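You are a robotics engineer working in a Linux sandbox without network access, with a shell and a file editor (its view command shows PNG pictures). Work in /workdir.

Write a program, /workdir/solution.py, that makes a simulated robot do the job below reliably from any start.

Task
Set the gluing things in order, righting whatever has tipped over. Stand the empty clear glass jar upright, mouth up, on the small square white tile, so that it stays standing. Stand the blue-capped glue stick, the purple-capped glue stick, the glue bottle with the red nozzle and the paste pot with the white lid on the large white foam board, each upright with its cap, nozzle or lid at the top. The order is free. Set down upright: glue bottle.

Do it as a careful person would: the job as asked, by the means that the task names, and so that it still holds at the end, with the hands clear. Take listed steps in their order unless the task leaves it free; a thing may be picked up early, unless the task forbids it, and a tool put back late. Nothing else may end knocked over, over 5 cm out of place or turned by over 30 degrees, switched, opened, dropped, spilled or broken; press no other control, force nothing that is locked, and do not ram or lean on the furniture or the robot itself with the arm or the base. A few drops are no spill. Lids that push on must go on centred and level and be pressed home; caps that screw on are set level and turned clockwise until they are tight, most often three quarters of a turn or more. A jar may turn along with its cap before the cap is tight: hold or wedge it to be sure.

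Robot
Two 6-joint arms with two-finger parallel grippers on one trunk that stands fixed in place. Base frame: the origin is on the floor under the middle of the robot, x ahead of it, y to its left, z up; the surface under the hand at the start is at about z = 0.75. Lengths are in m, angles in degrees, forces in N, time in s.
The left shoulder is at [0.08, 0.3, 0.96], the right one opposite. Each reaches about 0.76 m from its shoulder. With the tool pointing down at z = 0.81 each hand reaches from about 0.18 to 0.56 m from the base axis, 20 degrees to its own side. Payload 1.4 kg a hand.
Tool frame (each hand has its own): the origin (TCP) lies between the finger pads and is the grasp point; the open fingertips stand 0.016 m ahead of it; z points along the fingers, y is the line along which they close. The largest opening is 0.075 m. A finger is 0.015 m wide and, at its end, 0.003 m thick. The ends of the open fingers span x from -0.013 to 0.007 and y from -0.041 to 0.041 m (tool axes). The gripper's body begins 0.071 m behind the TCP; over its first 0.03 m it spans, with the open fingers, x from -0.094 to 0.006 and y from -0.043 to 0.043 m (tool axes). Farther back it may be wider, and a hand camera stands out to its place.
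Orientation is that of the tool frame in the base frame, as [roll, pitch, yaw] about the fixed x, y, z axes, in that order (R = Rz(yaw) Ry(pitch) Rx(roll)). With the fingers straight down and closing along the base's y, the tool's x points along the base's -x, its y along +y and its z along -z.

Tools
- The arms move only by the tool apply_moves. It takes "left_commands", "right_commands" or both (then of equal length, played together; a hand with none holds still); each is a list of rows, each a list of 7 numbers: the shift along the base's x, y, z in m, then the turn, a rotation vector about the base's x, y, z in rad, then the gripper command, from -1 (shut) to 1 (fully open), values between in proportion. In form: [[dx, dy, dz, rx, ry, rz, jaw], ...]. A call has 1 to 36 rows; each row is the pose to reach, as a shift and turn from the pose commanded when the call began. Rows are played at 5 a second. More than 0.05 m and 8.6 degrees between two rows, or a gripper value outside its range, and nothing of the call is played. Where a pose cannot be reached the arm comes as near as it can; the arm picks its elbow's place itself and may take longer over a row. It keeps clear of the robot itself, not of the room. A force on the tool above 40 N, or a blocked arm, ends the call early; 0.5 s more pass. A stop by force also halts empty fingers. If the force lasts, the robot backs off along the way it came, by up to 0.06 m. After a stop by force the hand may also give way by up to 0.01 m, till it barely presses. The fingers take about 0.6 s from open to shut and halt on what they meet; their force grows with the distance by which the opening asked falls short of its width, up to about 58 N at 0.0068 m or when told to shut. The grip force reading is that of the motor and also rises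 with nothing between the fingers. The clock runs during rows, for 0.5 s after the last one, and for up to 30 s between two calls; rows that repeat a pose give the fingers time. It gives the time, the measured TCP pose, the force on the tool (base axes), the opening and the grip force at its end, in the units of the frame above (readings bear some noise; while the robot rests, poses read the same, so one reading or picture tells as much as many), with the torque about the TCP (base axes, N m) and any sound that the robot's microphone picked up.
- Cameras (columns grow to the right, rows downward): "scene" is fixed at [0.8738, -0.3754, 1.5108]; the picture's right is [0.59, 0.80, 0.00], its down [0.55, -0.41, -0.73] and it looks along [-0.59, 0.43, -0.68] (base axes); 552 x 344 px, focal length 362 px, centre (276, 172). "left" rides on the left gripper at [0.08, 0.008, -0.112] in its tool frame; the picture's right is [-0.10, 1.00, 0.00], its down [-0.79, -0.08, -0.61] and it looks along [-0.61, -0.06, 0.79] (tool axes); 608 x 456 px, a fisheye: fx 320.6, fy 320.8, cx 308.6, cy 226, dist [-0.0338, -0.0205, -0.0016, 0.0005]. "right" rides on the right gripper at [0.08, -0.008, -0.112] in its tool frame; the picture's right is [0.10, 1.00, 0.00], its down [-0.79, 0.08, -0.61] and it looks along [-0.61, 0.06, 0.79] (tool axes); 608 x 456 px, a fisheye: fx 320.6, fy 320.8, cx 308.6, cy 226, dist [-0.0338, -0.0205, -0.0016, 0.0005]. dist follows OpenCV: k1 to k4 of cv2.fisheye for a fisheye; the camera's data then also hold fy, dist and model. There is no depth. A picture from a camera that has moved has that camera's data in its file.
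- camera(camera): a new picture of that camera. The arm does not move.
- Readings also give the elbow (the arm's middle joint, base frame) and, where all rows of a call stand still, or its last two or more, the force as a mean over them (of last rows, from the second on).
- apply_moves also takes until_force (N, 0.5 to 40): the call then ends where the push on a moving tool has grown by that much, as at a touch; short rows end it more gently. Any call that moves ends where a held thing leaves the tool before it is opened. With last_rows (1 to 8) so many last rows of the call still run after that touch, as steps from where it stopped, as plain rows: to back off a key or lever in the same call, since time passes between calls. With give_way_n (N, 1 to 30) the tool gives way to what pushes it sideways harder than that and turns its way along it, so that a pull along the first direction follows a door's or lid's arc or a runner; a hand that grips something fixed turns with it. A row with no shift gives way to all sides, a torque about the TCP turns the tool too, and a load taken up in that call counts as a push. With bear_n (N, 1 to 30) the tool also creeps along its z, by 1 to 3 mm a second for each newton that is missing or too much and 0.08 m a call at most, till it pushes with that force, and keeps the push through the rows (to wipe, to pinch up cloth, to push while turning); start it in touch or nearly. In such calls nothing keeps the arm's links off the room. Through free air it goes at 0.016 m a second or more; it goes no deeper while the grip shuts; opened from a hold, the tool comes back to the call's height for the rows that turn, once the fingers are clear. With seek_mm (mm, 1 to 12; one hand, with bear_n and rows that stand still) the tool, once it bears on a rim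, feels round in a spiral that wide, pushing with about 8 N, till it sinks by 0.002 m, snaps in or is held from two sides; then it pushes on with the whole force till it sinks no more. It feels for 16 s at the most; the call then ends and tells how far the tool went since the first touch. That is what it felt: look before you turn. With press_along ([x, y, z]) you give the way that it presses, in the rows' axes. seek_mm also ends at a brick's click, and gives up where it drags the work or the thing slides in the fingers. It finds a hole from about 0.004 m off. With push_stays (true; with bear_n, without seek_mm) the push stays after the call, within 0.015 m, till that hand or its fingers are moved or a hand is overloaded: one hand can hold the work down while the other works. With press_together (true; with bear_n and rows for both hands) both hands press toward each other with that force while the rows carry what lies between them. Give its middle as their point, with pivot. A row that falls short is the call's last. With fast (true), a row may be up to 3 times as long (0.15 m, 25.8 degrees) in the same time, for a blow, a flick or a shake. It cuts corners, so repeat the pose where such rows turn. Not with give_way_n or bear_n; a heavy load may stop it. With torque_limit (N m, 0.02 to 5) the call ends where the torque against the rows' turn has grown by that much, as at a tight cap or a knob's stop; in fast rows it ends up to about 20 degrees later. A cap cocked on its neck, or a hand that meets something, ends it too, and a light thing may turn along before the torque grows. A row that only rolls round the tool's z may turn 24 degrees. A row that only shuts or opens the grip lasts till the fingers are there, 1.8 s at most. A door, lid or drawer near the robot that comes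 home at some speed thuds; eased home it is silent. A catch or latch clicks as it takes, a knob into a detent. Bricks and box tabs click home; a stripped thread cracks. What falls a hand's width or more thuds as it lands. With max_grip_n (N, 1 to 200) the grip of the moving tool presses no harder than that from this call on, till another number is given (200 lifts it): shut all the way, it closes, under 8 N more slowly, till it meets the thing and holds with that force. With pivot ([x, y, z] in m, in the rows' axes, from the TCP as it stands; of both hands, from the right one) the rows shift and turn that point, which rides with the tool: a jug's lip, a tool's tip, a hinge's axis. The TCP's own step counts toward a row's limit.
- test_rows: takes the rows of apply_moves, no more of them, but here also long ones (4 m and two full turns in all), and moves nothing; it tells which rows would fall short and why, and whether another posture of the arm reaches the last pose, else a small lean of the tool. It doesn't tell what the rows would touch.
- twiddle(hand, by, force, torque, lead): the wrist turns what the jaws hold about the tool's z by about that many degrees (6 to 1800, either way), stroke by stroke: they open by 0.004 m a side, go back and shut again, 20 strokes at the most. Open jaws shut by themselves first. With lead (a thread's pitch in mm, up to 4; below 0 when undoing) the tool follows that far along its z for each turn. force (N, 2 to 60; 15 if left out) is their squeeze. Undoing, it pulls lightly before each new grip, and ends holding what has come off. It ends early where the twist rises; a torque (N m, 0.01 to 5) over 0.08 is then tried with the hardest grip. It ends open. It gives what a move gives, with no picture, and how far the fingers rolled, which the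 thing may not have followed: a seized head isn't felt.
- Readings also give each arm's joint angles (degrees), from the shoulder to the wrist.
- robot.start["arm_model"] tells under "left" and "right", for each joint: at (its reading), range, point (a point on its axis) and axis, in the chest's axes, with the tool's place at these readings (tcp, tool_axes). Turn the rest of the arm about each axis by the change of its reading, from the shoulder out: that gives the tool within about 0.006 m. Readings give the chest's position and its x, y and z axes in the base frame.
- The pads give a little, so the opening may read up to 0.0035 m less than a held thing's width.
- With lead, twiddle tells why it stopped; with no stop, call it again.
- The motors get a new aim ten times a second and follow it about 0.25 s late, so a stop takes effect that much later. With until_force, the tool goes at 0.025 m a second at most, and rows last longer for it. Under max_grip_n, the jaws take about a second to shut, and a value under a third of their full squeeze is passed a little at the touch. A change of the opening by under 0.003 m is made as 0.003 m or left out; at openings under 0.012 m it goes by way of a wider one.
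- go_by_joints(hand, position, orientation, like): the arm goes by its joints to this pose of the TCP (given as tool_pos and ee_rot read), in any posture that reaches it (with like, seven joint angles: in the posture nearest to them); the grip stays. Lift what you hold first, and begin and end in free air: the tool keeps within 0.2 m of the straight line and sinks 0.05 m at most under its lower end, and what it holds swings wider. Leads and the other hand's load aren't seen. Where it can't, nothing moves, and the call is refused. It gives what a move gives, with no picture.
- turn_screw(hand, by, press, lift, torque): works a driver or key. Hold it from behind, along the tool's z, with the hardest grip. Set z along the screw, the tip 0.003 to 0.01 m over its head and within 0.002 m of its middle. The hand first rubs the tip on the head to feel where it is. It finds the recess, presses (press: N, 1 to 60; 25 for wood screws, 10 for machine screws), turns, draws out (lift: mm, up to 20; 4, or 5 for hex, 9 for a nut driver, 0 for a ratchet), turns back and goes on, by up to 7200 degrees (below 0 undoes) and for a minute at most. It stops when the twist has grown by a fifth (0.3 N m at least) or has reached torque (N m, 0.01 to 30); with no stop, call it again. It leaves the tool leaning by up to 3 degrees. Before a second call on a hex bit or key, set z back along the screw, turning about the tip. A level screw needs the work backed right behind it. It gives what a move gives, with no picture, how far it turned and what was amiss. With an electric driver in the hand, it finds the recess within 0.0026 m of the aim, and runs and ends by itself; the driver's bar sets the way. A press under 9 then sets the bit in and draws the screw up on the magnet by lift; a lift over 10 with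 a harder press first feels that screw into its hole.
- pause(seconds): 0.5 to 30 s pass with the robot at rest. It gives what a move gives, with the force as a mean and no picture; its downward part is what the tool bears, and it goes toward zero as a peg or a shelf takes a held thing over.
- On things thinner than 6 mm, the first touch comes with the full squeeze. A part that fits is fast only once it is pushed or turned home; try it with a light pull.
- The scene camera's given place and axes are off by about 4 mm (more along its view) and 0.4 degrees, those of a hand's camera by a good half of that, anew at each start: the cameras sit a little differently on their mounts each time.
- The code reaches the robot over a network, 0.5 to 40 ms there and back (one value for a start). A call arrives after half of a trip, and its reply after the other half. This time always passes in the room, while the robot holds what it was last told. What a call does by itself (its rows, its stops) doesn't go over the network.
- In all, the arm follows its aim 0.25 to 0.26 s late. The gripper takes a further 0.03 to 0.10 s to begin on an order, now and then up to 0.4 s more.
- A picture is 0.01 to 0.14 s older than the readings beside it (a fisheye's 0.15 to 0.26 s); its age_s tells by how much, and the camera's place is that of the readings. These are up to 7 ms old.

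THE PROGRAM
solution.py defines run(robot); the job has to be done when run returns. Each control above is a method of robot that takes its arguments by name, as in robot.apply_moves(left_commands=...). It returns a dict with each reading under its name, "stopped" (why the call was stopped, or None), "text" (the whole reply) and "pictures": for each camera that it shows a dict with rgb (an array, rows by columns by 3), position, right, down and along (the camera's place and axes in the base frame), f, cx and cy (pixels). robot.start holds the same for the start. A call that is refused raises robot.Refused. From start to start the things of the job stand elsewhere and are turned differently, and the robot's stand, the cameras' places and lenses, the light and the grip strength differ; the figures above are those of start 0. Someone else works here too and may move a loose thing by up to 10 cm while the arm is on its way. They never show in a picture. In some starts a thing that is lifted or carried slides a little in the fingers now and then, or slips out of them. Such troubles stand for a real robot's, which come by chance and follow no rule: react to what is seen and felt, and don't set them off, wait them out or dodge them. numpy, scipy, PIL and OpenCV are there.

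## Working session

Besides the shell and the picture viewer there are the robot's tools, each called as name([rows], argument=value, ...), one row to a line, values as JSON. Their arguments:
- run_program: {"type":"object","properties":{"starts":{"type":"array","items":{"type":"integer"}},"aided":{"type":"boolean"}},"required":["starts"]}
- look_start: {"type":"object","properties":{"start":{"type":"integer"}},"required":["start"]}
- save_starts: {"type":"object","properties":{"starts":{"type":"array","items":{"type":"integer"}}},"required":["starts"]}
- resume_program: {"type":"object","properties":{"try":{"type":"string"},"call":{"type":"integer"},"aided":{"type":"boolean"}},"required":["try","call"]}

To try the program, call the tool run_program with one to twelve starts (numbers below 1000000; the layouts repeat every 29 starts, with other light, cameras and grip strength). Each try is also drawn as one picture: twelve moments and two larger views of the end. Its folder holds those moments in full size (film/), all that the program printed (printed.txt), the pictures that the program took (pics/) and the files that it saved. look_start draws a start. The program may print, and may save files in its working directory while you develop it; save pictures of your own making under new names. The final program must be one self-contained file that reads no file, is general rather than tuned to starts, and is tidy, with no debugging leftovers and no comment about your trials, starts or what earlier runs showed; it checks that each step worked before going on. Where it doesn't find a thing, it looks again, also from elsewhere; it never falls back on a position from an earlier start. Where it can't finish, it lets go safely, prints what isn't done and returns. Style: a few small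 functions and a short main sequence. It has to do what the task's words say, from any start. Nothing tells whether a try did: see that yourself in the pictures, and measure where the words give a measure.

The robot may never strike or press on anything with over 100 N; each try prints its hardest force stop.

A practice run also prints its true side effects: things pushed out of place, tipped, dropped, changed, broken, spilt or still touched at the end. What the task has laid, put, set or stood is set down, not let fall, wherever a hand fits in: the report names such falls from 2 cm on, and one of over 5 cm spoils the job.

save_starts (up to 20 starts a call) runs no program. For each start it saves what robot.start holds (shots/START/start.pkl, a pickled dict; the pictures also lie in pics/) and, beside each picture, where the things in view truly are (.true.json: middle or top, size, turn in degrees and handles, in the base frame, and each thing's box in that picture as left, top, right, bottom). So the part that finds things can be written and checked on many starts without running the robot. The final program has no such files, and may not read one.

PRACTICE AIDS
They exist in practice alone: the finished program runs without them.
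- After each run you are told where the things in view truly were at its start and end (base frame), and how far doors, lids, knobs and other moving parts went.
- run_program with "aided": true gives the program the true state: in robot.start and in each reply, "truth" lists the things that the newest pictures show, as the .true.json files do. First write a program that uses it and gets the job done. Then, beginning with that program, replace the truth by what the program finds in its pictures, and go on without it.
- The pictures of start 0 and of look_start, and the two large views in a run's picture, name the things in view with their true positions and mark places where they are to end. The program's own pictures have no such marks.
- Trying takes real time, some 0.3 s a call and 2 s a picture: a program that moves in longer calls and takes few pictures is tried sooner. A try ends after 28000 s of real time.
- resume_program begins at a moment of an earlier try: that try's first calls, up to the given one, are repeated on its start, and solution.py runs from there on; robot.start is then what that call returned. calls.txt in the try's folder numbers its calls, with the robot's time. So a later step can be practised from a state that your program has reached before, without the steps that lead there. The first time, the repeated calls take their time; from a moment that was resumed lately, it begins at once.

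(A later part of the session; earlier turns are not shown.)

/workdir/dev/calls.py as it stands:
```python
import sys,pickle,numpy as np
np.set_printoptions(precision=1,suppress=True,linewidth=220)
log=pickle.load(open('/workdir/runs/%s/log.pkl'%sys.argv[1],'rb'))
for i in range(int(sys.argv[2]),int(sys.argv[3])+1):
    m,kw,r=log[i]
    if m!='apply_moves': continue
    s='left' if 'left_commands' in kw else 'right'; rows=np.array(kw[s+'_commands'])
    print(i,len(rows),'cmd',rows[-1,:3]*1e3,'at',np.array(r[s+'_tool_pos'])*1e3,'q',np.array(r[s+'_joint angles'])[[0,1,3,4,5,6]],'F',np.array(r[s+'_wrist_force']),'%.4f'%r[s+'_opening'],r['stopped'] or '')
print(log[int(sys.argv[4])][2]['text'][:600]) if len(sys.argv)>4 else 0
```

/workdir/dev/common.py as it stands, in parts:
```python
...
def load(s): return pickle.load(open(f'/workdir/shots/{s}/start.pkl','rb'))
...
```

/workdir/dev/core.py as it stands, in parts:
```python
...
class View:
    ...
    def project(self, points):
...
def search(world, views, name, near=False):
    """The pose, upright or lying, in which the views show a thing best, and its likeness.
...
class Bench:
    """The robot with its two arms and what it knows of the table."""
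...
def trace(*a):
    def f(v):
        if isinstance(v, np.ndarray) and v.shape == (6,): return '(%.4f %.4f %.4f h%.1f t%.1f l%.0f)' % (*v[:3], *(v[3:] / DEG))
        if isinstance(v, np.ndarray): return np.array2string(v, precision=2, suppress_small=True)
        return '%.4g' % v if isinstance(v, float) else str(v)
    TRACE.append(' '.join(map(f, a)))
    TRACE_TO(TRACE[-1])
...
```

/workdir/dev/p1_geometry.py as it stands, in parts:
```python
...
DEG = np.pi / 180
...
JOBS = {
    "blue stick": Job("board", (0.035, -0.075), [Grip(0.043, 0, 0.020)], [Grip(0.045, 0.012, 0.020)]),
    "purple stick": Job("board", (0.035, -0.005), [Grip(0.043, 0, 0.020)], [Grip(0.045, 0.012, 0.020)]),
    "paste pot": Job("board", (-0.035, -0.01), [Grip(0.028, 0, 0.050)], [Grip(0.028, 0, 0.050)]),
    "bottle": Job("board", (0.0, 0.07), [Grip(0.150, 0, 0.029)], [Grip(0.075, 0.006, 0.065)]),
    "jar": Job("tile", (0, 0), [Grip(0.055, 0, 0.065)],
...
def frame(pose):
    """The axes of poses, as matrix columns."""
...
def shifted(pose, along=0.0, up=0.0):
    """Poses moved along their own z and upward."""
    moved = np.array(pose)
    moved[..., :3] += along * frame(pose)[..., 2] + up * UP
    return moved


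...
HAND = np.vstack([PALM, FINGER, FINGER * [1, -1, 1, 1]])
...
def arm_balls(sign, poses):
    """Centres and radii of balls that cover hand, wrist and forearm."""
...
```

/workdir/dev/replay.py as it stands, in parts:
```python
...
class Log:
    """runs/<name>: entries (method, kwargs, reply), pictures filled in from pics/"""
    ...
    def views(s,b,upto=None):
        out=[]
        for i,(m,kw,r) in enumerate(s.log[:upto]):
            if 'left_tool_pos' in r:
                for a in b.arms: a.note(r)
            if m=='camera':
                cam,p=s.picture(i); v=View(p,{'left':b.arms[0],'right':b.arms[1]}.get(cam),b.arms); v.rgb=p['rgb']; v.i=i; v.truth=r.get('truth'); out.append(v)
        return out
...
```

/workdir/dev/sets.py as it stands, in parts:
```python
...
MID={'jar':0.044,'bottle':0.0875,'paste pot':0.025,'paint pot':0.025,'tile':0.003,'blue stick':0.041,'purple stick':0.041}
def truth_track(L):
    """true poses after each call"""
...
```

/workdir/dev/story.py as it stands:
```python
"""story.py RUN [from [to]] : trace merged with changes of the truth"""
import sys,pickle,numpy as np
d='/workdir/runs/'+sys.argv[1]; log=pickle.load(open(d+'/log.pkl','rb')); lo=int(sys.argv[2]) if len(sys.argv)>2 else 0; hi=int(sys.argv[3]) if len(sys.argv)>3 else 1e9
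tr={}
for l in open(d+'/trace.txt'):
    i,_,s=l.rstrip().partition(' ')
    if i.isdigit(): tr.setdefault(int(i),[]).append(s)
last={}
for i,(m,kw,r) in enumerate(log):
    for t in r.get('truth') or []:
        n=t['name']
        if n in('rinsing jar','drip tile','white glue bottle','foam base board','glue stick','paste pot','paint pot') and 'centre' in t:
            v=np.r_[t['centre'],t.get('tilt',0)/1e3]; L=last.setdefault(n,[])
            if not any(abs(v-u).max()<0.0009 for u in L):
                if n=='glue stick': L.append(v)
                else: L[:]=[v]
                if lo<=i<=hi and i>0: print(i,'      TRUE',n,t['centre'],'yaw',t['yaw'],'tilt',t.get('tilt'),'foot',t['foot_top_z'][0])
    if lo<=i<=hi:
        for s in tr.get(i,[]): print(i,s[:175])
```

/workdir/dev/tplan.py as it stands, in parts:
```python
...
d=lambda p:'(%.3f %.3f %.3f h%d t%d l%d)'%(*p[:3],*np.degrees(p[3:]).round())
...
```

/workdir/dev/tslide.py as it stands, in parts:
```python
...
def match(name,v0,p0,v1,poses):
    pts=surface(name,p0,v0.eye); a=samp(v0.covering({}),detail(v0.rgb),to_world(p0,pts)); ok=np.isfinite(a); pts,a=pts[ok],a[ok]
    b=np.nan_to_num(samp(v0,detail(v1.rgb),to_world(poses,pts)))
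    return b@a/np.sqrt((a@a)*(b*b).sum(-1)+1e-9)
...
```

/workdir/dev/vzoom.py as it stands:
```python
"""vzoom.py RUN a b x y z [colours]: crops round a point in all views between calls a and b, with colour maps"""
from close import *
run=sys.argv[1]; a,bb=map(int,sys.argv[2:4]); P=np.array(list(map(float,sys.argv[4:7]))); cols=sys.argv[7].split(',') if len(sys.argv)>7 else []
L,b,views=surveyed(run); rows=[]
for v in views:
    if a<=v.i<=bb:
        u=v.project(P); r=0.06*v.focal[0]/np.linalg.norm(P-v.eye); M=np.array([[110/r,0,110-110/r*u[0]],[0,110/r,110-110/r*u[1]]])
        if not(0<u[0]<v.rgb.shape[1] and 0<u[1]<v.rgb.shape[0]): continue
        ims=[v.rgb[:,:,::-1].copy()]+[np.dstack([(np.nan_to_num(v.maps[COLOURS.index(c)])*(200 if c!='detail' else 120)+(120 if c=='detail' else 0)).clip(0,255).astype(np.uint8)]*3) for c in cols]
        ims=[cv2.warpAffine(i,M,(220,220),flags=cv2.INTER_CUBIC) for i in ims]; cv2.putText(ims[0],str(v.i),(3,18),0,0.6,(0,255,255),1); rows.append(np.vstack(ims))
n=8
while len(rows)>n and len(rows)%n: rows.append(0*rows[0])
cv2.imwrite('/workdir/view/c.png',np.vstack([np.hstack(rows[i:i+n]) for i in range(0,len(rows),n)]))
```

```bash
cd /workdir/dev; cat > tbody.py <<'EOF'
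from replay import *
import re,collections
C=collections.Counter(); ok=[]; bad=[]
for f in sorted(glob.glob('/workdir/runs/01[1-9]*/log.pkl')):
    log=pickle.load(open(f,'rb'))
    for i,(m,kw,r) in enumerate(log):
        if m!='apply_moves': continue
        s='left' if 'left_commands' in kw else 'right'; sign=1 if s=='left' else -1
        R=Rotation.from_euler('xyz',r[s+'_ee_rot'],degrees=True); h,l,t=R.as_euler('ZXY'); p=np.r_[r[s+'_tool_pos'],h,t%(2*np.pi),l]
        c,rad=arm_balls(sign,p); dist=np.hypot(c[:,0],c[:,1])-rad; k=dist.argmin()
        t=r['text']; mm=re.search(r'hand out of reach.*',t)
        if mm:
            why=set(re.findall(r': ([a-z\' ]+?)[;)]',mm[0])); C[tuple(why)]+=1; bad.append((f[14:-8],i,d(p),'%.0f'%(dist[k]*1e3),k,np.round(c[k],3),mm[0][48:170]))
        else: ok.append((dist[k],f[14:-8],i,k,np.round(c[k],3),d(p)))
print(C); last=None
for b in bad:
    if last and b[0]==last[0] and b[1]-last[1]<3: last=b; continue
    last=b; print(*b)
ok.sort(key=lambda e:e[0]); seen=set()
for e in ok[:120]:
    if (e[1],e[2]//15) not in seen: seen.add((e[1],e[2]//15)); print('ok %.0f'%(e[0]*1e3),*e[1:])
print(len(HAND))
EOF
python tbody.py | cut -c1-260 | head -60
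```

```text
Counter({("the arm would meet the robot's body",): 21, (): 11, ("the arm can't take that pose from this posture",): 1})
012_start0 156 (0.314 -0.205 0.812 h-17 t141 l-2) 136 46 [ 0.183 -0.012  1.079] can: row 8 (row 8: the arm would meet the robot's body; short by 0.009 m and 0.0 degrees)
012_start10 162 (0.319 -0.065 0.809 h-13 t140 l2) 157 15 [ 0.178 -0.034  0.844] can: row 7 (row 7: the arm would meet the robot's body; short by 0.01 m and 0.0 degrees)
012_start6 165 (0.315 -0.209 0.815 h-18 t139 l-2) 132 46 [ 0.18  -0.012  1.079] can: row 7 (row 7: the arm would meet the robot's body; short by 0.006 m and 0.0 degrees)
012_start7 322 (0.289 -0.173 0.797 h-15 t157 l-1) 150 46 [ 0.198 -0.011  1.077] can: row 1 (row 1: the arm would meet the robot's body; short by 0.004 m and 0.0 degrees)
013_start10 159 (0.318 -0.065 0.806 h-13 t140 l2) 157 15 [ 0.177 -0.035  0.843] can: row 7 (row 7: the arm would meet the robot's body; short by 0.007 m and 0.0 degrees)
014_start18 73 (0.528 -0.298 0.922 h-74 t161 l-5) 436 46 [ 0.39  -0.286  1.138] can: row 8 (row 8: joint 4 at its end (1 is at the shoulder); short by 0.005 m and 0.0 degrees)
014_start18 272 (0.488 -0.089 0.911 h26 t128 l-1) 263 46 [ 0.222 -0.218  1.166] can: row 1 (row 1: the arm can't take that pose from this posture; short by 0.0 m and 6.0 degrees)
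014_start18 275 (0.506 -0.077 1.036 h26 t154 l0) 324 46 [ 0.336 -0.162  1.183] can: row 6 (row 6: joint 4 at its end (1 is at the shoulder); short by 0.009 m and 0.0 degrees)
015_start20 125 (0.296 0.060 0.838 h-30 t140 l4) 129 46 [ 0.173 -0.04   1.124] can: row 3 (row 3: the arm would meet the robot's body; short by 0.008 m and 0.0 degrees)
015_start20 163 (0.293 0.056 0.837 h-30 t141 l4) 129 46 [ 0.172 -0.042  1.125] can: row 3 (row 3: the arm would meet the robot's body; short by 0.006 m and 0.0 degrees)
015_start21 174 (0.318 -0.017 0.825 h-18 t138 l5) 157 15 [0.179 0.026 0.856] can: row 8 (row 8: the arm would meet the robot's body; short by 0.005 m and 0.0 degrees)
015_start21 293 (0.315 0.455 1.008 h-56 t177 l-5) 383 46 [0.216 0.373 1.231] can: row 7 (row 7: joint 4 at its end (1 is at the shoulder); short by 0.008 m and 3.0 degrees)
015_start21 342 (0.384 0.040 1.014 h77 t197 l5) 294 46 [0.285 0.19  1.207] can: row 19 (row 19: joint 4 at its end (1 is at the shoulder); short by 0.004 m and 1.0 degrees)
015_start21 352 (0.331 0.361 1.018 h115 t185 l5) 358 46 [0.188 0.359 1.235] can: row 20 (row 20: joint 4 at its end (1 is at the shoulder); short by 0.005 m and 3.0 degrees)
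015_start21 360 (0.386 0.036 1.013 h79 t199 l7) 298 46 [0.288 0.191 1.204] can: row 21 (row 21: joint 4 at its end (1 is at the shoulder); short by 0.006 m and 1.0 degrees)
015_start21 370 (0.300 0.392 1.021 h133 t187 l6) 347 46 [0.151 0.365 1.236] can: row 15 (row 15: joint 4 at its end (1 is at the shoulder); short by 0.007 m and 2.0 degrees)
015_start21 379 (0.359 0.064 1.007 h77 t191 l7) 283 46 [0.265 0.198 1.214] can: row 16 (row 16: joint 4 at its end (1 is at the shoulder); short by 0.011 m and 2.0 degrees)
015_start21 448 (0.393 0.027 1.014 h79 t199 l6) 299 46 [0.294 0.184 1.201] can: row 22 (row 22: joint 4 at its end (1 is at the shoulder); short by 0.005 m and 1.0 degrees)
015_start21 459 (0.400 0.324 1.013 h-66 t173 l-3) 358 46 [0.269 0.304 1.228] can: row 30 (row 30: joint 4 at its end (1 is at the shoulder); short by 0.005 m and 4.0 degrees)
015_start22 175 (0.319 -0.059 0.817 h-16 t139 l4) 156 15 [ 0.179 -0.023  0.85 ] can: row 8 (row 8: the arm would meet the robot's body; short by 0.012 m and 0.0 degrees)
015_start25 152 (0.318 -0.175 0.822 h-17 t138 l1) 129 46 [0.177 0.007 1.095] can: row 8 (row 8: the arm would meet the robot's body; short by 0.004 m and 0.0 degrees)
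ok 4 011_start6 14 15 [0.024 0.015 1.086] (0.142 -0.053 1.027 h-30 t150 l0)
ok 5 012_start6 14 15 [0.024 0.015 1.087] (0.142 -0.053 1.027 h-30 t150 l0)
ok 8 012_start5 15 15 [ 0.025 -0.02   1.094] (0.144 -0.052 1.011 h-15 t160 l0)
ok 10 014_start19 14 15 [0.022 0.026 1.086] (0.140 -0.042 1.026 h-30 t150 l0)
ok 10 013_start1 14 15 [ 0.034 -0.005  1.088] (0.166 -0.042 1.029 h-15 t150 l0)
ok 11 011_start1 14 15 [ 0.034 -0.005  1.089] (0.165 -0.042 1.028 h-15 t150 l0)
ok 11 012_start1 14 15 [ 0.035 -0.006  1.086] (0.167 -0.042 1.028 h-15 t150 l0)
ok 15 015_start26 14 15 [ 0.032 -0.023  1.088] (0.163 -0.060 1.028 h-15 t150 l0)
ok 20 011_start3 14 15 [ 0.032 -0.03   1.087] (0.150 -0.098 1.027 h-30 t150 l0)
ok 28 015_start25 14 15 [0.028 0.044 1.086] (0.147 -0.024 1.027 h-30 t150 l1)
ok 33 014_start17 14 15 [0.04  0.041 1.088] (0.172 0.006 1.028 h-15 t150 l1)
ok 40 015_start28 14 15 [ 0.033 -0.055  1.086] (0.165 -0.091 1.027 h-15 t150 l0)
ok 45 014_start18 14 15 [ 0.041 -0.056  1.088] (0.159 -0.125 1.028 h-30 t150 l0)
ok 46 015_start27 14 46 [0.093 0.017 1.201] (0.151 -0.168 1.028 h-30 t150 l0)
ok 54 015_start20 14 15 [ 0.073 -0.029  1.092] (0.181 -0.091 1.010 h-30 t160 l0)
ok 57 013_start11 14 46 [0.104 0.014 1.183] (0.174 -0.160 0.979 h-16 t150 l0)
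ok 59 013_start14 14 45 [0.106 0.011 1.209] (0.169 -0.095 0.979 h0 t150 l0)
ok 60 015_start24 14 46 [0.108 0.003 1.176] (0.177 -0.171 0.976 h-16 t150 l0)
ok 65 012_start0 11 46 [0.107 0.036 1.193] (0.179 -0.143 0.977 h-16 t150 l0)
ok 73 014_start16 14 46 [0.119 0.02  1.184] (0.194 -0.175 0.977 h-30 t150 l0)
ok 74 013_start15 14 46 [0.117 0.036 1.191] (0.195 -0.161 0.978 h-30 t149 l0)
ok 75 013_start13 11 15 [ 0.081 -0.056  1.087] (0.199 -0.124 1.028 h-30 t150 l0)
ok 82 013_start13 391 45 [ 0.126 -0.034  1.207] (0.224 0.081 0.980 h-2 t141 l2)
ok 85 013_start11 342 15 [0.103 0.034 1.064] (0.223 0.084 0.991 h20 t156 l5)
ok 86 011_start6 184 15 [ 0.066 -0.088  1.084] (0.200 -0.055 1.026 h14 t149 l0)
ok 89 014_start18 283 45 [0.131 0.041 1.211] (0.232 -0.085 0.987 h1 t142 l-4)
ok 91 013_start11 302 15 [0.111 0.03  1.061] (0.233 0.077 0.990 h19 t155 l4)
ok 93 012_start6 208 15 [0.116 0.017 1.072] (0.253 0.015 1.014 h-1 t149 l1)
ok 95 011_start4 11 46 [0.129 0.06  1.2  ] (0.222 -0.117 0.979 h-15 t150 l0)
ok 95 012_start5 283 15 [0.115 0.029 1.091] (0.229 0.005 0.998 h2 t167 l-17)
ok 95 012_start7 313 15 [0.116 0.029 0.945] (0.246 0.043 0.876 h5 t154 l1)
ok 98 013_start14 377 15 [ 0.115 -0.041  1.146] (0.199 -0.058 1.025 h-21 t181 l7)
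ok 106 015_start20 190 15 [ 0.127 -0.026  1.106] (0.231 -0.051 1.003 h-22 t171 l9)
ok 108 014_start17 90 15 [0.131 0.011 1.057] (0.268 -0.031 1.017 h-18 t142 l4)
ok 109 014_start19 1330 43 [ 0.153 -0.035  1.247] (0.177 -0.010 1.005 h89 t164 l-6)
ok 113 015_start27 331 15 [0.127 0.053 1.117] (0.220 0.057 1.000 h19 t179 l-12)
ok 115 015_start26 227 41 [0.124 0.029 1.09 ] (0.177 0.091 1.010 h-90 t161 l3)
ok 118 011_start6 146 46 [ 0.166 -0.005  1.109] (0.288 -0.191 0.853 h-18 t143 l1)
```

View /workdir/runs/015_start20/film.png

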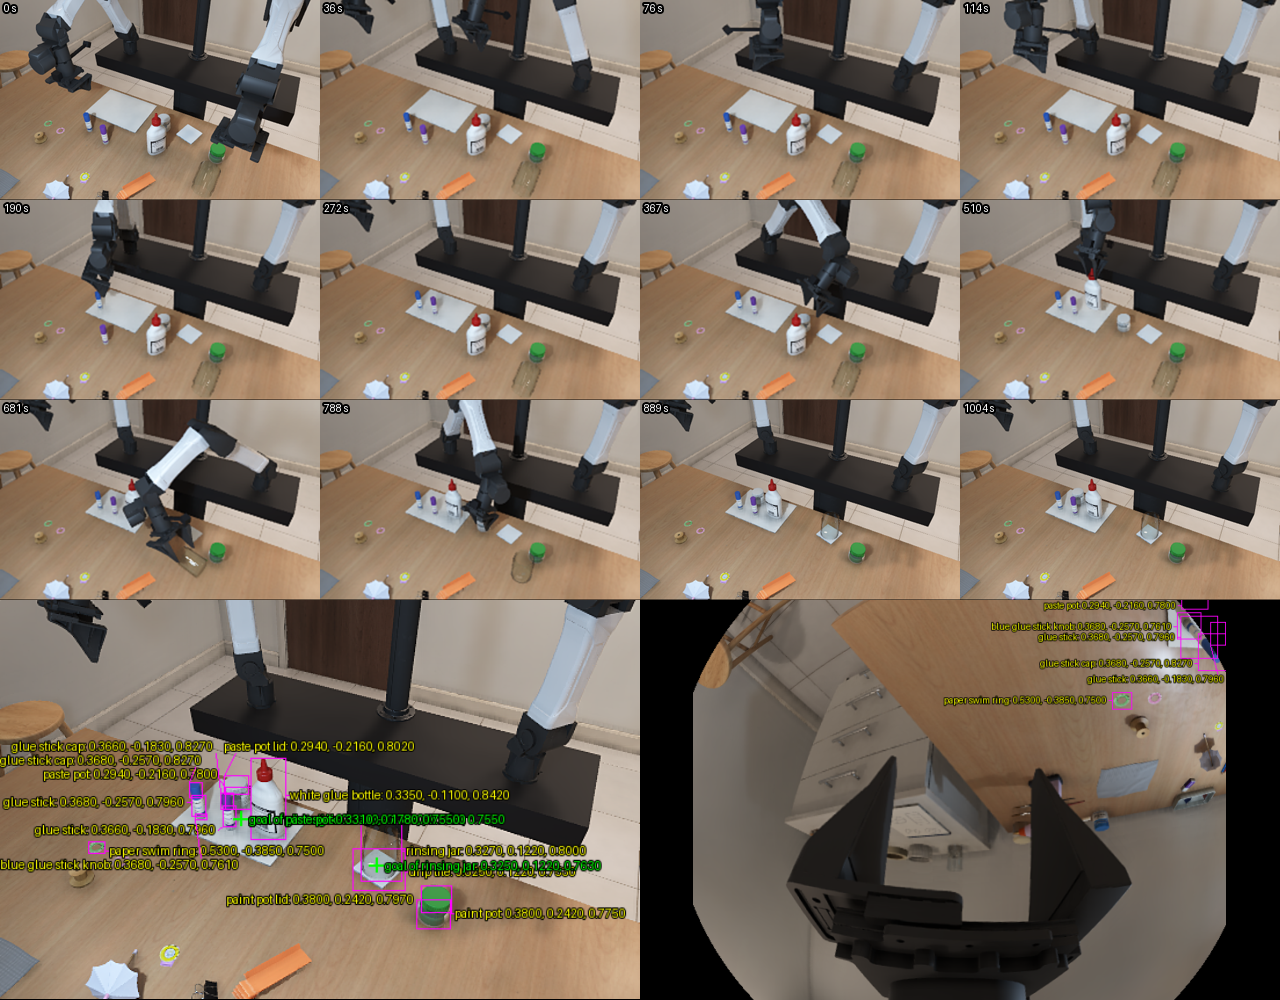

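```bash
cd /workdir/dev; cat > tbeam.py <<'EOF'
from replay import *
L=Log('015_start20'); b=Bench(L); V=L.views(b,8); v=V[0]; im=cv2.resize(v.rgb[:,:,::-1],None,fx=2.5,fy=2.5,interpolation=cv2.INTER_CUBIC)
def line(a,c,col):
    p=((v.project(np.array([a,c],float))+0.5)*2.5).astype(int); cv2.line(im,tuple(map(int,p[0])),tuple(map(int,p[1])),col,1)
for x,z,col in((0.14,0.845,(0,255,0)),(0.14,0.79,(0,255,255))): line([x,-.4,z],[x,.4,z],col)
line([0,0,0.845],[0,0,1.3],(0,0,255)); line([-0.05,0,0.845],[-0.05,0,1.3],(255,0,0))
cv2.imwrite('/workdir/view/c.png',im)
ok=[]
for f in sorted(glob.glob('/workdir/runs/01[1-9]*/log.pkl')):
    for i,(m,kw,r) in enumerate(pickle.load(open(f,'rb'))):
        if m!='apply_moves': continue
        s='left' if 'left_commands' in kw else 'right'; R=Rotation.from_euler('xyz',r[s+'_ee_rot'],degrees=True).as_matrix(); c=r[s+'_tool_pos']+R@HAND[15,:3]
        if c[0]<0.21 and c[2]<0.98 and abs(c[1])<.45: ok.append((round(c[0],3),round(c[2],3),round(c[1],2),"robot's body" in r['text']))
print(sorted(set(o for o in ok if o[3]))); print(sorted(set(o[:3] for o in ok if not o[3]))[:60])
EOF
python tbeam.py | sed 's/np.float64//g' | cut -c1-2500; python calls.py 015_start21 336 353 | cut -c1-150
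```

```text
[((0.166), (0.873), (-0.14), True), ((0.168), (0.874), (0.13), True), ((0.17), (0.874), (0.13), True), ((0.177), (0.843), (-0.04), True), ((0.177), (0.848), (-0.16), True), ((0.178), (0.844), (-0.03), True), ((0.178), (0.851), (-0.16), True), ((0.178), (0.853), (-0.13), True), ((0.179), (0.85), (-0.02), True), ((0.179), (0.856), (0.03), True)]
[((0.116), (0.945), (0.03)), ((0.116), (0.947), (0.03)), ((0.13), (0.947), (-0.17)), ((0.134), (0.942), (-0.13)), ((0.152), (0.896), (-0.15)), ((0.157), (0.926), (-0.18)), ((0.159), (0.939), (0.12)), ((0.16), (0.882), (-0.18)), ((0.16), (0.886), (-0.18)), ((0.16), (0.919), (-0.18)), ((0.16), (0.921), (-0.18)), ((0.16), (0.922), (-0.18)), ((0.161), (0.89), (-0.18)), ((0.161), (0.919), (-0.18)), ((0.162), (0.879), (-0.18)), ((0.162), (0.88), (-0.18)), ((0.163), (0.876), (0.13)), ((0.163), (0.878), (-0.18)), ((0.164), (0.878), (-0.18)), ((0.164), (0.879), (0.13)), ((0.166), (0.873), (-0.14)), ((0.167), (0.873), (-0.14)), ((0.167), (0.875), (0.13)), ((0.167), (0.879), (0.13)), ((0.169), (0.899), (-0.14)), ((0.169), (0.9), (-0.14)), ((0.17), (0.959), (-0.07)), ((0.171), (0.899), (-0.14)), ((0.172), (0.902), (0.12)), ((0.174), (0.888), (-0.02)), ((0.176), (0.923), (0.07)), ((0.181), (0.92), (0.11)), ((0.184), (0.872), (-0.13)), ((0.184), (0.888), (-0.09)), ((0.184), (0.89), (-0.09)), ((0.184), (0.897), (-0.09)), ((0.185), (0.887), (-0.09)), ((0.185), (0.894), (-0.09)), ((0.185), (0.901), (-0.09)), ((0.185), (0.93), (-0.09)), ((0.185), (0.953), (-0.1)), ((0.185), (0.954), (-0.1)), ((0.185), (0.967), (-0.1)), ((0.186), (0.959), (-0.1)), ((0.186), (0.963), (-0.1)), ((0.187), (0.931), (-0.09)), ((0.187), (0.952), (-0.1)), ((0.19), (0.949), (-0.1)), ((0.192), (0.88), (0.14)), ((0.193), (0.871), (0.11)), ((0.194), (0.879), (0.13)),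 ((0.194), (0.888), (0.07)), ((0.194), (0.902), (0.05)), ((0.194), (0.908), (0.06)), ((0.195), (0.878), (0.13)), ((0.195), (0.901), (0.05)), ((0.195), (0.904), (0.04)), ((0.195), (0.906), (0.06)), ((0.196), (0.866), (-0.05)), ((0.196), (0.89), (0.07))]
338 36 cmd [  12.8 -478.8  -26.4] at [297.3  87.3 989.7] q [40.9  7.2 94.  65.2 88.3  0.7] F [-2.7  3.3 -1.5] 0.0750 
341 23 cmd [47.6 14.8  0.7] at [345.8  97.6 987.8] q [33.4  8.  93.9 63.8 99.3 62.7] F [ 3.5 -1.3  0.2] 0.0750 
342 23 cmd [ 50.9 -64.7  25.8] at [ 383.7   39.9 1014.5] q [ 26.1  29.8  63.8  87.7  72.3 103.8] F [-3.8  0.9 -1.5] 0.0750 
345 33 cmd [-193.1  277.2  -21.4] at [194.9 317.3 992.2] q [ -9.5 -32.7 124.1  75.4  86.9  -5. ] F [ 1.2 -1.4  0.7] 0.0750 
348 25 cmd [118.2  52.4   2.6] at [309.1 368.5 993.2] q [-21.8  -3.2 104.1  73.7  92.9  57.7] F [-5.7 -2.5 -3.1] 0.0750 
349 25 cmd [-18.1 -28.3  28. ] at [ 295.5  343.1 1021.5] q [-33.6 -12.4 111.3  82.9  70.9 106.3] F [3.5 0.7 1.8] 0.0750 
352 31 cmd [77.2 37.8 -4.2] at [ 331.4  360.6 1018.4] q [-24.8   4.6  92.4  87.8  84.8  89.9] F [-4.2 -0.1 -1.7] 0.0750 
353 33 cmd [-45.8 202.5  -6.7] at [ 287.3  561.9 1011.7] q [-51.   10.2  85.8  67.   81.5 -16.9] F [-2.1 -2.3 -2.7] 0.0750 
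```

View /workdir/view/c.png

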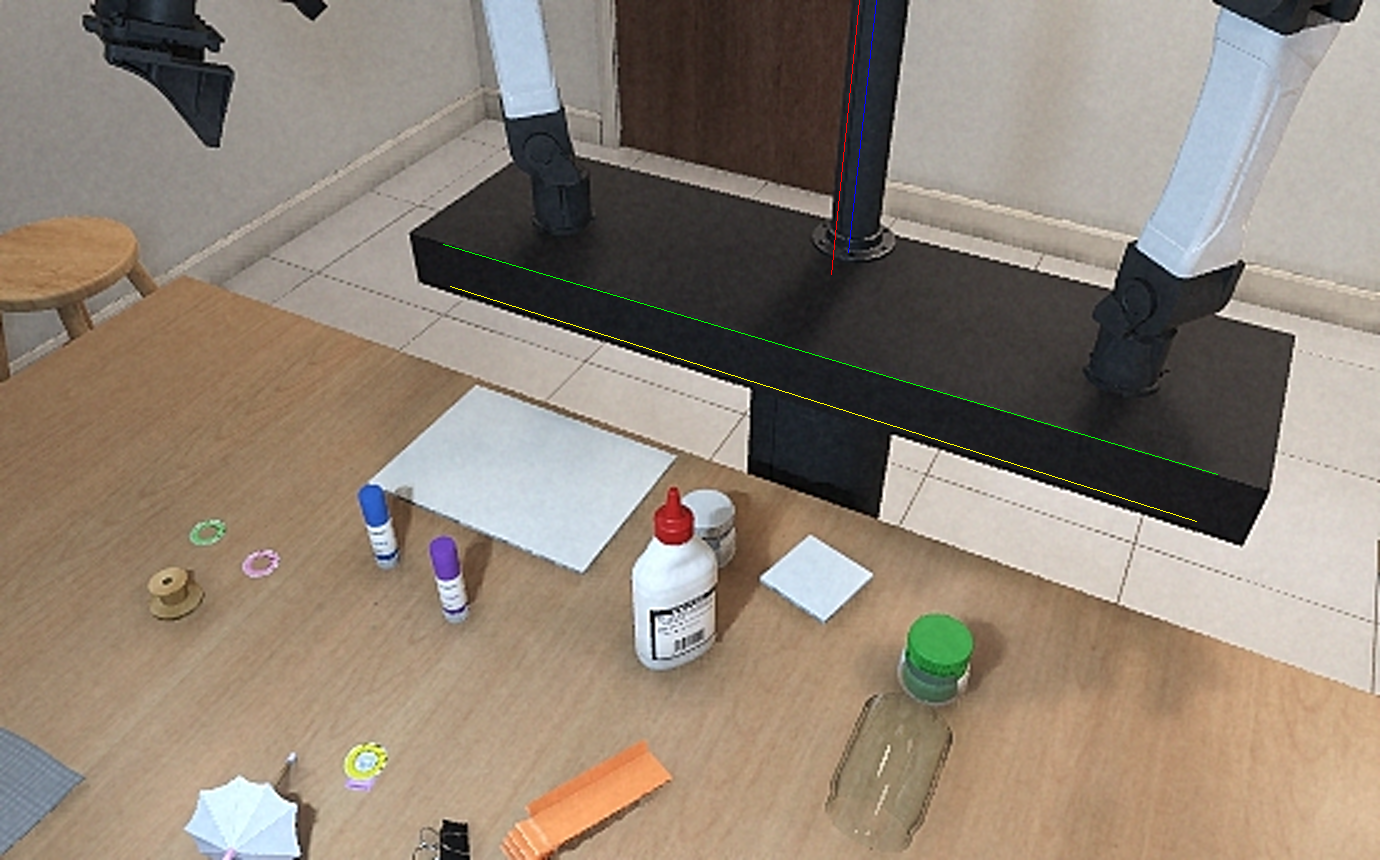

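```bash
cd /workdir/dev; for r in /workdir/runs/01[3-5]*; do echo -n "${r:14} "; awk '$2=="plan"&&$3=="jar"{printf "| P "} $2=="search"&&$3=="jar"{printf "s"} $2=="sight"&&$3=="jar"{printf "c"} $2=="mouth"{printf " %.2f ", $3}' $r/trace.txt | cut -c1-200; echo; done; python story.py 015_start25 256 362 | grep -v "settle\|lower" | cut -c1-150
```

```text
013_start1 s 0.30 | P sccc 0.31 c| P sccc 0.21 cs

013_start10 s 0.82 | P sccc 0.63 s 1.09 | P scccc| P sccccs

013_start11 s 1.84 | P sccc 0.89 c| P scs 1.82 | P sccs 1.85 | P sccccs

013_start13 s 2.05 | P sccc 1.16 c| P ss -0.55 | P scs -0.34 | P sccccs

013_start14 s 1.30 | P sccc 1.13 c| P sccc 0.45 cs

013_start15 s 1.46 | P sccc 0.63 c| P sccc 0.49 cs

014_start16 s 1.75 | P sccc 0.81 c| P sccc -0.03 s 2.30 | P sccccs

014_start17 s 1.16 | P sccc 0.68 c| P sccc 0.08 cs

014_start18 s 2.37 | P sccc 1.06 c| P sccc 1.17 cs

014_start19 s 2.00 | P sccc 1.24 c| P sccc 0.23 s 2.35 | P scccs 2.42 | P scccs 2.48 | P scccs 2.38 | P scccs 2.36 | P scccs 2.46 | P scccs 0.24 

015_start20 s 1.47 | P sccc 0.99 s 1.64 | P scccc| P scccs| P sccccs

015_start21 s 0.47 | P sccc 1.02 c| P sccc -0.55 s 1.18 | P sccccs| P sccccs

015_start22 s 1.35 | P sccc 0.90 c| P sccc 0.25 cs

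015_start24 s 1.66 | P sccc 1.68 c| P sccc -0.04 s 2.65 | P sccccs

015_start25 s 1.01 | P sccc 1.01 c| P sccc -0.26 s 0.49 | P ss 0.44 | P sccccs 3.12 | P sccccss

015_start26 s 1.14 | P sccc 1.06 c| P sccc 0.18 cs

015_start27 s 1.63 | P sccc 1.05 c| P sccc 0.04 cs

015_start28 s 1.74 | P sccc 0.84 c| P ss 1.22 | P ss 1.14 | P sccccs

256 TROUBLE the jar seems to lie the other way round
273 search paint pot True 0 (0.4312 0.2562 0.7500 h26.4 t0.0 l0) [0.95 0.8  0.77 0.24 0.16 0.41 0.39 0.34 0.4 ]
273 search jar True 0 (0.4439 0.3478 0.7830 h105.7 t90.0 l0) [0.8  0.43 0.36 0.11 0.2  0.67 0.66 0.64 0.27]
273 mouth 0.4924
273 plan jar left 4.304 (0.4304 0.3960 0.7830 h105.7 t215.0 l0) (0.3515 0.1685 0.8060 h-75.0 t125.0 l0)
274       TRUE rinsing jar [0.412, 0.445, 0.783] yaw 16.0 tilt 90 foot 0.75
276 search jar True 5 (0.4158 0.4016 0.7830 h101.8 t90.0 l0) [0.31 0.36 0.13 0.23 0.3  0.83 0.31 0.25 0.21]
276 TROUBLE the jar has moved
294 search jar True 0 (0.4268 0.4054 0.7830 h106.4 t90.0 l0) [0.85 0.39 0.32 0.18 0.09 0.7  0.66 0.48 0.45]
294 mouth 0.4374
294 plan jar left 4.476 (0.4127 0.4533 0.7830 h106.4 t215.0 l0) (0.3515 0.1685 0.8060 h-75.0 t125.0 l0)
298 search jar True 0 (0.4248 0.4055 0.7830 h106.9 t90.0 l-0) [ 0.72  0.2   0.22 -0.13  0.05  0.45  0.31  0.24  0.1 ]
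300 sight jar (0.4268 0.4054 0.7830 h106.4 t90.0 l0) (0.4252 0.4052 0.7793 h105.9 t90.0 l0) 0.5163
304 sight jar (0.4252 0.4052 0.7830 h105.9 t90.0 l0) (0.4244 0.4064 0.7808 h106.4 t90.0 l-0) 0.6199
309 sight jar (0.4244 0.4064 0.7830 h106.4 t90.0 l-0) (0.4254 0.4069 0.7786 h107.3 t90.0 l-0) 0.5596
312       TRUE rinsing jar [0.412, 0.445, 0.783] yaw 16.0 tilt 91 foot 0.749
312 grip jar 0.0647
315       TRUE rinsing jar [0.412, 0.445, 0.82] yaw 16.0 tilt 91 foot 0.786
316       TRUE rinsing jar [0.412, 0.446, 0.826] yaw 16.0 tilt 91 foot 0.792
317       TRUE rinsing jar [0.412, 0.446, 0.826] yaw 16.0 tilt 90 foot 0.792
318 slide jar 0 0.9593 0.8593 0.2159
318 held jar (0.4242 0.4076 0.8222 h107.2 t89.9 l0) 64.7
319       TRUE rinsing jar [0.378, 0.408, 0.798] yaw -2.0 tilt 8 foot 0.748
320       TRUE rinsing jar [0.378, 0.408, 0.798] yaw -2.0 tilt 9 foot 0.748
321       TRUE rinsing jar [0.377, 0.407, 0.798] yaw -2.0 tilt 9 foot 0.748
322       TRUE rinsing jar [0.377, 0.407, 0.798] yaw -2.0 tilt 10 foot 0.747
323       TRUE rinsing jar [0.377, 0.406, 0.798] yaw -2.0 tilt 10 foot 0.748
324       TRUE rinsing jar [0.377, 0.406, 0.798] yaw -2.0 tilt 9 foot 0.748
326 slide jar 22 0.1349 -0.008647 0.1349
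326 held jar (0.3607 0.3763 0.8014 h63.7 t71.5 l1) 62.1
327       TRUE rinsing jar [0.366, 0.405, 0.802] yaw -2.0 tilt 9 foot 0.752
328       TRUE rinsing jar [0.374, 0.408, 0.811] yaw -2.0 tilt 10 foot 0.761
329       TRUE rinsing jar [0.378, 0.407, 0.817] yaw -2.0 tilt 10 foot 0.766
331 slide jar 0 0.8696 0.7696 0.397
331 held jar (0.3620 0.3777 0.8216 h63.3 t71.1 l1) 62.1
332       TRUE rinsing jar [0.366, 0.364, 0.825] yaw -51.0 tilt 24 foot 0.767
333       TRUE rinsing jar [0.366, 0.365, 0.824] yaw -51.0 tilt 25 foot 0.765
335 slide jar 0 0.7406 0.6406 0.4205
335 held jar (0.3334 0.3557 0.8183 h16.2 t56.0 l-1) 62.1
336       TRUE rinsing jar [0.347, 0.254, 0.823] yaw -98.0 tilt 35 foot 0.761
337       TRUE rinsing jar [0.35, 0.253, 0.823] yaw -98.0 tilt 36 foot 0.761
338       TRUE rinsing jar [0.35, 0.255, 0.822] yaw -98.0 tilt 36 foot 0.76
340 slide jar 0 0.4728 0.3728 0.2692
340 held jar (0.3311 0.2654 0.8062 h-27.5 t30.2 l-1) 61.9
341       TRUE rinsing jar [0.345, 0.207, 0.814] yaw -123.0 tilt 45 foot 0.751
343       TRUE rinsing jar [0.347, 0.207, 0.817] yaw -124.0 tilt 45 foot 0.754
345 slide jar 0 0.2878 0.1878 0.2047
345 held jar (0.3368 0.2189 0.7987 h-51.4 t17.7 l-1) 61.6
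346       TRUE rinsing jar [0.355, 0.168, 0.812] yaw -147.0 tilt 44 foot 0.749
347       TRUE rinsing jar [0.354, 0.167, 0.812] yaw -148.0 tilt 44 foot 0.75
349 slide jar 0 0.272 0.172 0.2552
349 held jar (0.3529 0.1684 0.7960 h-75.2 t-0.3 l0) 61.4
349 sight tile (0.3515 0.1685 0.7500 h28.1 t0.0 l0) (0.3523 0.1658 0.7492 h27.4 t0.0 l0) 0.6607
350       TRUE rinsing jar [0.354, 0.164, 0.813] yaw -147.0 tilt 44 foot 0.75
351       TRUE rinsing jar [0.364, 0.149, 0.798] yaw -156.0 tilt 66 foot 0.74
352       TRUE rinsing jar [0.354, 0.155, 0.795] yaw -161.0 tilt 78 foot 0.742
353       TRUE rinsing jar [0.355, 0.152, 0.792] yaw -163.0 tilt 81 foot 0.741
354       TRUE rinsing jar [0.356, 0.15, 0.791] yaw -165.0 tilt 84 foot 0.742
355       TRUE rinsing jar [0.355, 0.149, 0.789] yaw -167.0 tilt 88 foot 0.743
356       TRUE rinsing jar [0.355, 0.148, 0.788] yaw -167.0 tilt 90 foot 0.744
357       TRUE rinsing jar [0.356, 0.147, 0.788] yaw -168.0 tilt 90 foot 0.744
358       TRUE rinsing jar [0.357, 0.147, 0.788] yaw -168.0 tilt 90 foot 0.744
359       TRUE rinsing jar [0.357, 0.146, 0.788] yaw -167.0 tilt 89 foot 0.743
362 sight jar (0.3515 0.1685 0.7560 h-75.0 t0.0 l0) (0.3543 0.1560 0.7604 h-75.0 t-0.0 l0) 0.461
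```

```bash
cd /workdir/dev; cat > theld.py <<'EOF'
from sets import *
import re
rows=[]
for dd in sorted(sum([glob.glob('/workdir/runs/%s*'%a) for a in sys.argv[1:]],[])):
    L=Log(dd[14:]); T=truth_track(L); g=None
    for l in open(dd+'/trace.txt'):
        w=l.split()
        if len(w)<3: continue
        if w[1]=='grip': g=float(w[-1])*1e3; prev=g
        if w[1]=='slide': sl=list(map(float,w[-4:]))
        if w[1]=='held':
            n=re.match(r'\d+ held ([a-z ]+) \(',l)[1]; p=np.array([float(x.lstrip('htl')) for x in re.search(r'\((.*?)\)',l)[1].split()])*[1,1,1,DEG,DEG,DEG]; t=T[int(w[0])][n]; o=float(w[-1])
            e=(shifted(p,MID[n])-shifted(t,MID[n]))[:3]*1e3; dt=np.degrees(np.arccos(frame(p)[2,2])-t[4])
            rows.append((n,sl[0],sl[1],o-g,e[2],dt))
            if sl[0]>0 or sl[1]<0.35 or abs(o-prev)>0.6 or abs(dt)>7 or abs(e[2])>7: print(dd[16:],w[0],n[:6],'drop %.0f match %.2f'%tuple(sl[:2]),'open %.1f (%+.1f)'%(o,o-g),'err',e.round(0),'tilt err %.0f'%dt)
            prev=o
for n in JOBS:
    r=np.array([x[1:] for x in rows if x[0]==n and x[1]==0 and abs(x[5])<7]); print(n,len(r),'match pct',np.percentile(r[:,1],[0,2,10,50]),'open',np.percentile(r[:,2],[0,2,98,100]),'z',np.percentile(r[:,3],[0,2,50,98,100]))
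EOF
python theld.py 012 013 015 014_start17 014_start18 | cut -c1-170
```

```text
2_start1 251 jar drop 0 match 0.34 open 65.8 (+0.0) err [-10.  11.  -5.] tilt err 2
2_start1 446 paste  drop 0 match 0.83 open 50.8 (+0.0) err [-8.  2.  8.] tilt err 0
2_start10 101 purple drop 3 match 0.69 open 19.4 (-0.0) err [-4. -5. -2.] tilt err 0
2_start10 507 jar drop 22 match 0.32 open 64.2 (-0.7) err [3. 0. 0.] tilt err 1
2_start5 732 jar drop 0 match 0.27 open 65.6 (-0.0) err [-2.  1.  7.] tilt err -2
2_start5 737 jar drop 0 match 0.74 open 65.6 (-0.0) err [-2.  4.  9.] tilt err -2
2_start5 745 jar drop 22 match 0.14 open 64.4 (-1.2) err [ -1.   7. -10.] tilt err 0
2_start5 752 jar drop 0 match 0.57 open 64.4 (-1.2) err [  0.   6. -10.] tilt err 0
2_start6 154 paste  drop 4 match 0.54 open 49.5 (+0.0) err [0. 1. 2.] tilt err 0
2_start7 217 jar drop 0 match 0.34 open 65.6 (-0.0) err [9. 0. 1.] tilt err 4
2_start7 279 jar drop 0 match 0.70 open 64.8 (+0.0) err [ 3. 10. 12.] tilt err 0
3_start1 148 paste  drop 3 match 0.59 open 49.6 (+0.0) err [-7.  3.  4.] tilt err 0
3_start1 284 jar drop 0 match 0.36 open 64.3 (-0.6) err [-5.  2.  2.] tilt err 0
3_start1 287 jar drop 2 match 0.38 open 63.6 (-1.3) err [-5.  2.  2.] tilt err 1
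3_start10 311 jar drop 0 match 0.26 open 64.9 (+0.0) err [ 8.  3. -0.] tilt err -1
5_start20 379 paste  drop 27 match 0.50 open 46.2 (-3.6) err [1. 3. 3.] tilt err 0
5_start21 164 paste  drop 5 match 0.50 open 49.5 (+0.0) err [-0.  1. -1.] tilt err 0
5_start24 330 jar drop 0 match 0.34 open 65.8 (+0.0) err [-0.  2.  6.] tilt err 1
5_start25 230 jar drop 0 match 0.28 open 65.0 (-0.3) err [-2.  8. -3.] tilt err 4
5_start25 326 jar drop 22 match 0.13 open 62.1 (-2.6) err [ 2.  8. 17.] tilt err 63
5_start25 331 jar drop 0 match 0.87 open 62.1 (-2.6) err [ 3.  8. 19.] tilt err 61
5_start25 335 jar drop 0 match 0.74 open 62.1 (-2.6) err [ 2.  1. 19.] tilt err 31
5_start25 340 jar drop 0 match 0.47 open 61.9 (-2.8) err [ 1.  1. 22.] tilt err -6
5_start25 345 jar drop 0 match 0.29 open 61.6 (-3.1) err [-1.  2. 24.] tilt err -27
5_start25 349 jar drop 0 match 0.27 open 61.4 (-3.3) err [-1.  2. 28.] tilt err -44
5_start25 532 jar drop 1 match 0.39 open 65.8 (+0.0) err [-0. -2. -0.] tilt err 0
5_start26 160 paste  drop 29 match 0.27 open 46.2 (-3.4) err [ 4. -2. -1.] tilt err 0
5_start26 265 bottle drop 3 match 0.66 open 28.6 (-0.2) err [ 1. -2.  1.] tilt err 0
5_start27 302 jar drop 18 match 0.20 open 65.8 (+0.0) err [ -3.   1. -17.] tilt err 0
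5_start27 306 jar drop 0 match 1.04 open 65.8 (+0.0) err [ -4.   2. -16.] tilt err 0
5_start28 270 jar drop 26 match 0.22 open 61.3 (-4.6) err [-8.  0.  3.] tilt err 1
5_start28 280 jar drop 1 match 0.47 open 60.5 (-5.4) err [-5. -8.  2.] tilt err 1
5_start28 379 purple drop 1 match 0.70 open 19.2 (-0.2) err [ 0. -1. -1.] tilt err 0
blue stick 59 match pct [0.63 0.74 0.84 0.92] open [-0.1 -0.1  0.   0. ] z [-3.2  -2.83 -1.    1.82  2.19]
purple stick 47 match pct [0.67 0.74 0.82 0.92] open [-0. -0.  0.  0.] z [-3.3  -3.12 -0.5   3.05  3.6 ]
paste pot 47 match pct [0.47 0.54 0.61 0.81] open [-3.6 -3.6  0.   0. ] z [-1.2  -1.11  1.4   6.09  8.3 ]
bottle 54 match pct [0.4  0.51 0.82 0.94] open [-0.2 -0.2  0.   0. ] z [-2.1  -1.88  0.8   4.96  5.7 ]
jar 169 match pct [0.26 0.34 0.47 0.69] open [-5.4  -1.02  0.    0.  ] z [-15.6   -5.32   0.73   6.82  22.22]
```

```bash
cd /workdir/dev; grep -E "search paste" /workdir/runs/015_start25/trace.txt | cut -c1-150 | tail -17; python vzoom.py 015_start25 366 410 0.347 -0.181 0.785 white,solid,detail
```

```text
393 search paste pot True 0 (0.3480 -0.1799 0.7550 h-14.1 t0.0 l-0) [0.55 0.4  0.09 0.09 0.09 0.1  0.12 0.23 0.13]
408 search paste pot True 0 (0.3471 -0.1796 0.7550 h-8.0 t0.0 l-0) [0.5  0.33 0.1  0.08 0.09 0.19 0.1  0.11 0.23]
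428 search paste pot False 5 (0.8374 -0.3356 0.7760 h180.7 t90.0 l-0) [0.38 0.34 0.23 0.35 0.13 0.44 0.39 0.35 0.43]
448 search paste pot False 5 (0.8398 -0.3370 0.7760 h178.0 t90.0 l-0) [0.41 0.27 0.26 0.41 0.2  0.42 0.38 0.38 0.33]
460 search paste pot True 6 (0.7960 -0.1334 0.7760 h266.3 t90.0 l0) [0.38 0.23 0.13 0.35 0.16 0.42 0.46 0.23 0.42]
470 search paste pot True 5 (0.8206 -0.1741 0.7760 h137.0 t90.0 l0) [0.39 0.24 0.11 0.38 0.15 0.5  0.48 0.48 0.47]
490 search paste pot False 7 (0.8074 0.1955 0.7760 h247.9 t90.0 l0) [0.29 0.2  0.35 0.18 0.23 0.28 0.34 0.35 0.3 ]
510 search paste pot False 3 (0.3463 -0.1804 0.7550 h-1.5 t0.0 l-0) [0.3  0.22 0.19 0.4  0.19 0.34 0.36 0.32 0.27]
571 search paste pot False 0 (0.3473 -0.1821 0.7550 h0.1 t-0.0 l-0) [0.52 0.08 0.18 0.19 0.35 0.26 0.31 0.25]
597 search paste pot False 3 (0.3471 -0.1806 0.7550 h8.5 t0.0 l-0) [0.22 0.19 0.15 0.4  0.33 0.33 0.28 0.27]
617 search paste pot False 4 (0.8413 -0.3412 0.7760 h172.7 t90.0 l-0) [0.23 0.09 0.24 0.21 0.43 0.34 0.36 0.36]
637 search paste pot False 5 (0.8420 -0.3416 0.7760 h173.4 t90.0 l-0) [0.27 0.25 0.22 0.39 0.39 0.42 0.29 0.31]
649 search paste pot True 8 (0.7893 -0.1898 0.7760 h85.1 t90.0 l0) [0.36 0.24 0.43 0.21 0.16 0.45 0.42 0.42 0.49]
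659 search paste pot True 5 (0.7950 -0.1349 0.7760 h266.3 t90.0 l0) [0.36 0.26 0.45 0.21 0.15 0.49 0.44 0.41 0.49]
679 search paste pot False 1 (0.3465 -0.1814 0.7550 h6.6 t0.0 l-0) [0.28 0.42 0.22 0.23 0.18 0.3  0.38 0.37 0.37]
699 search paste pot False 1 (0.3464 -0.1811 0.7550 h-9.0 t0.0 l-0) [0.3  0.43 0.24 0.17 0.2  0.39 0.36 0.31 0.33]
728 search paste pot True 0 (0.3481 -0.1803 0.7550 h-10.0 t0.0 l-0) [0.59 0.41 0.09 0.09 0.09 0.05 0.17 0.13 0.2 ]
```

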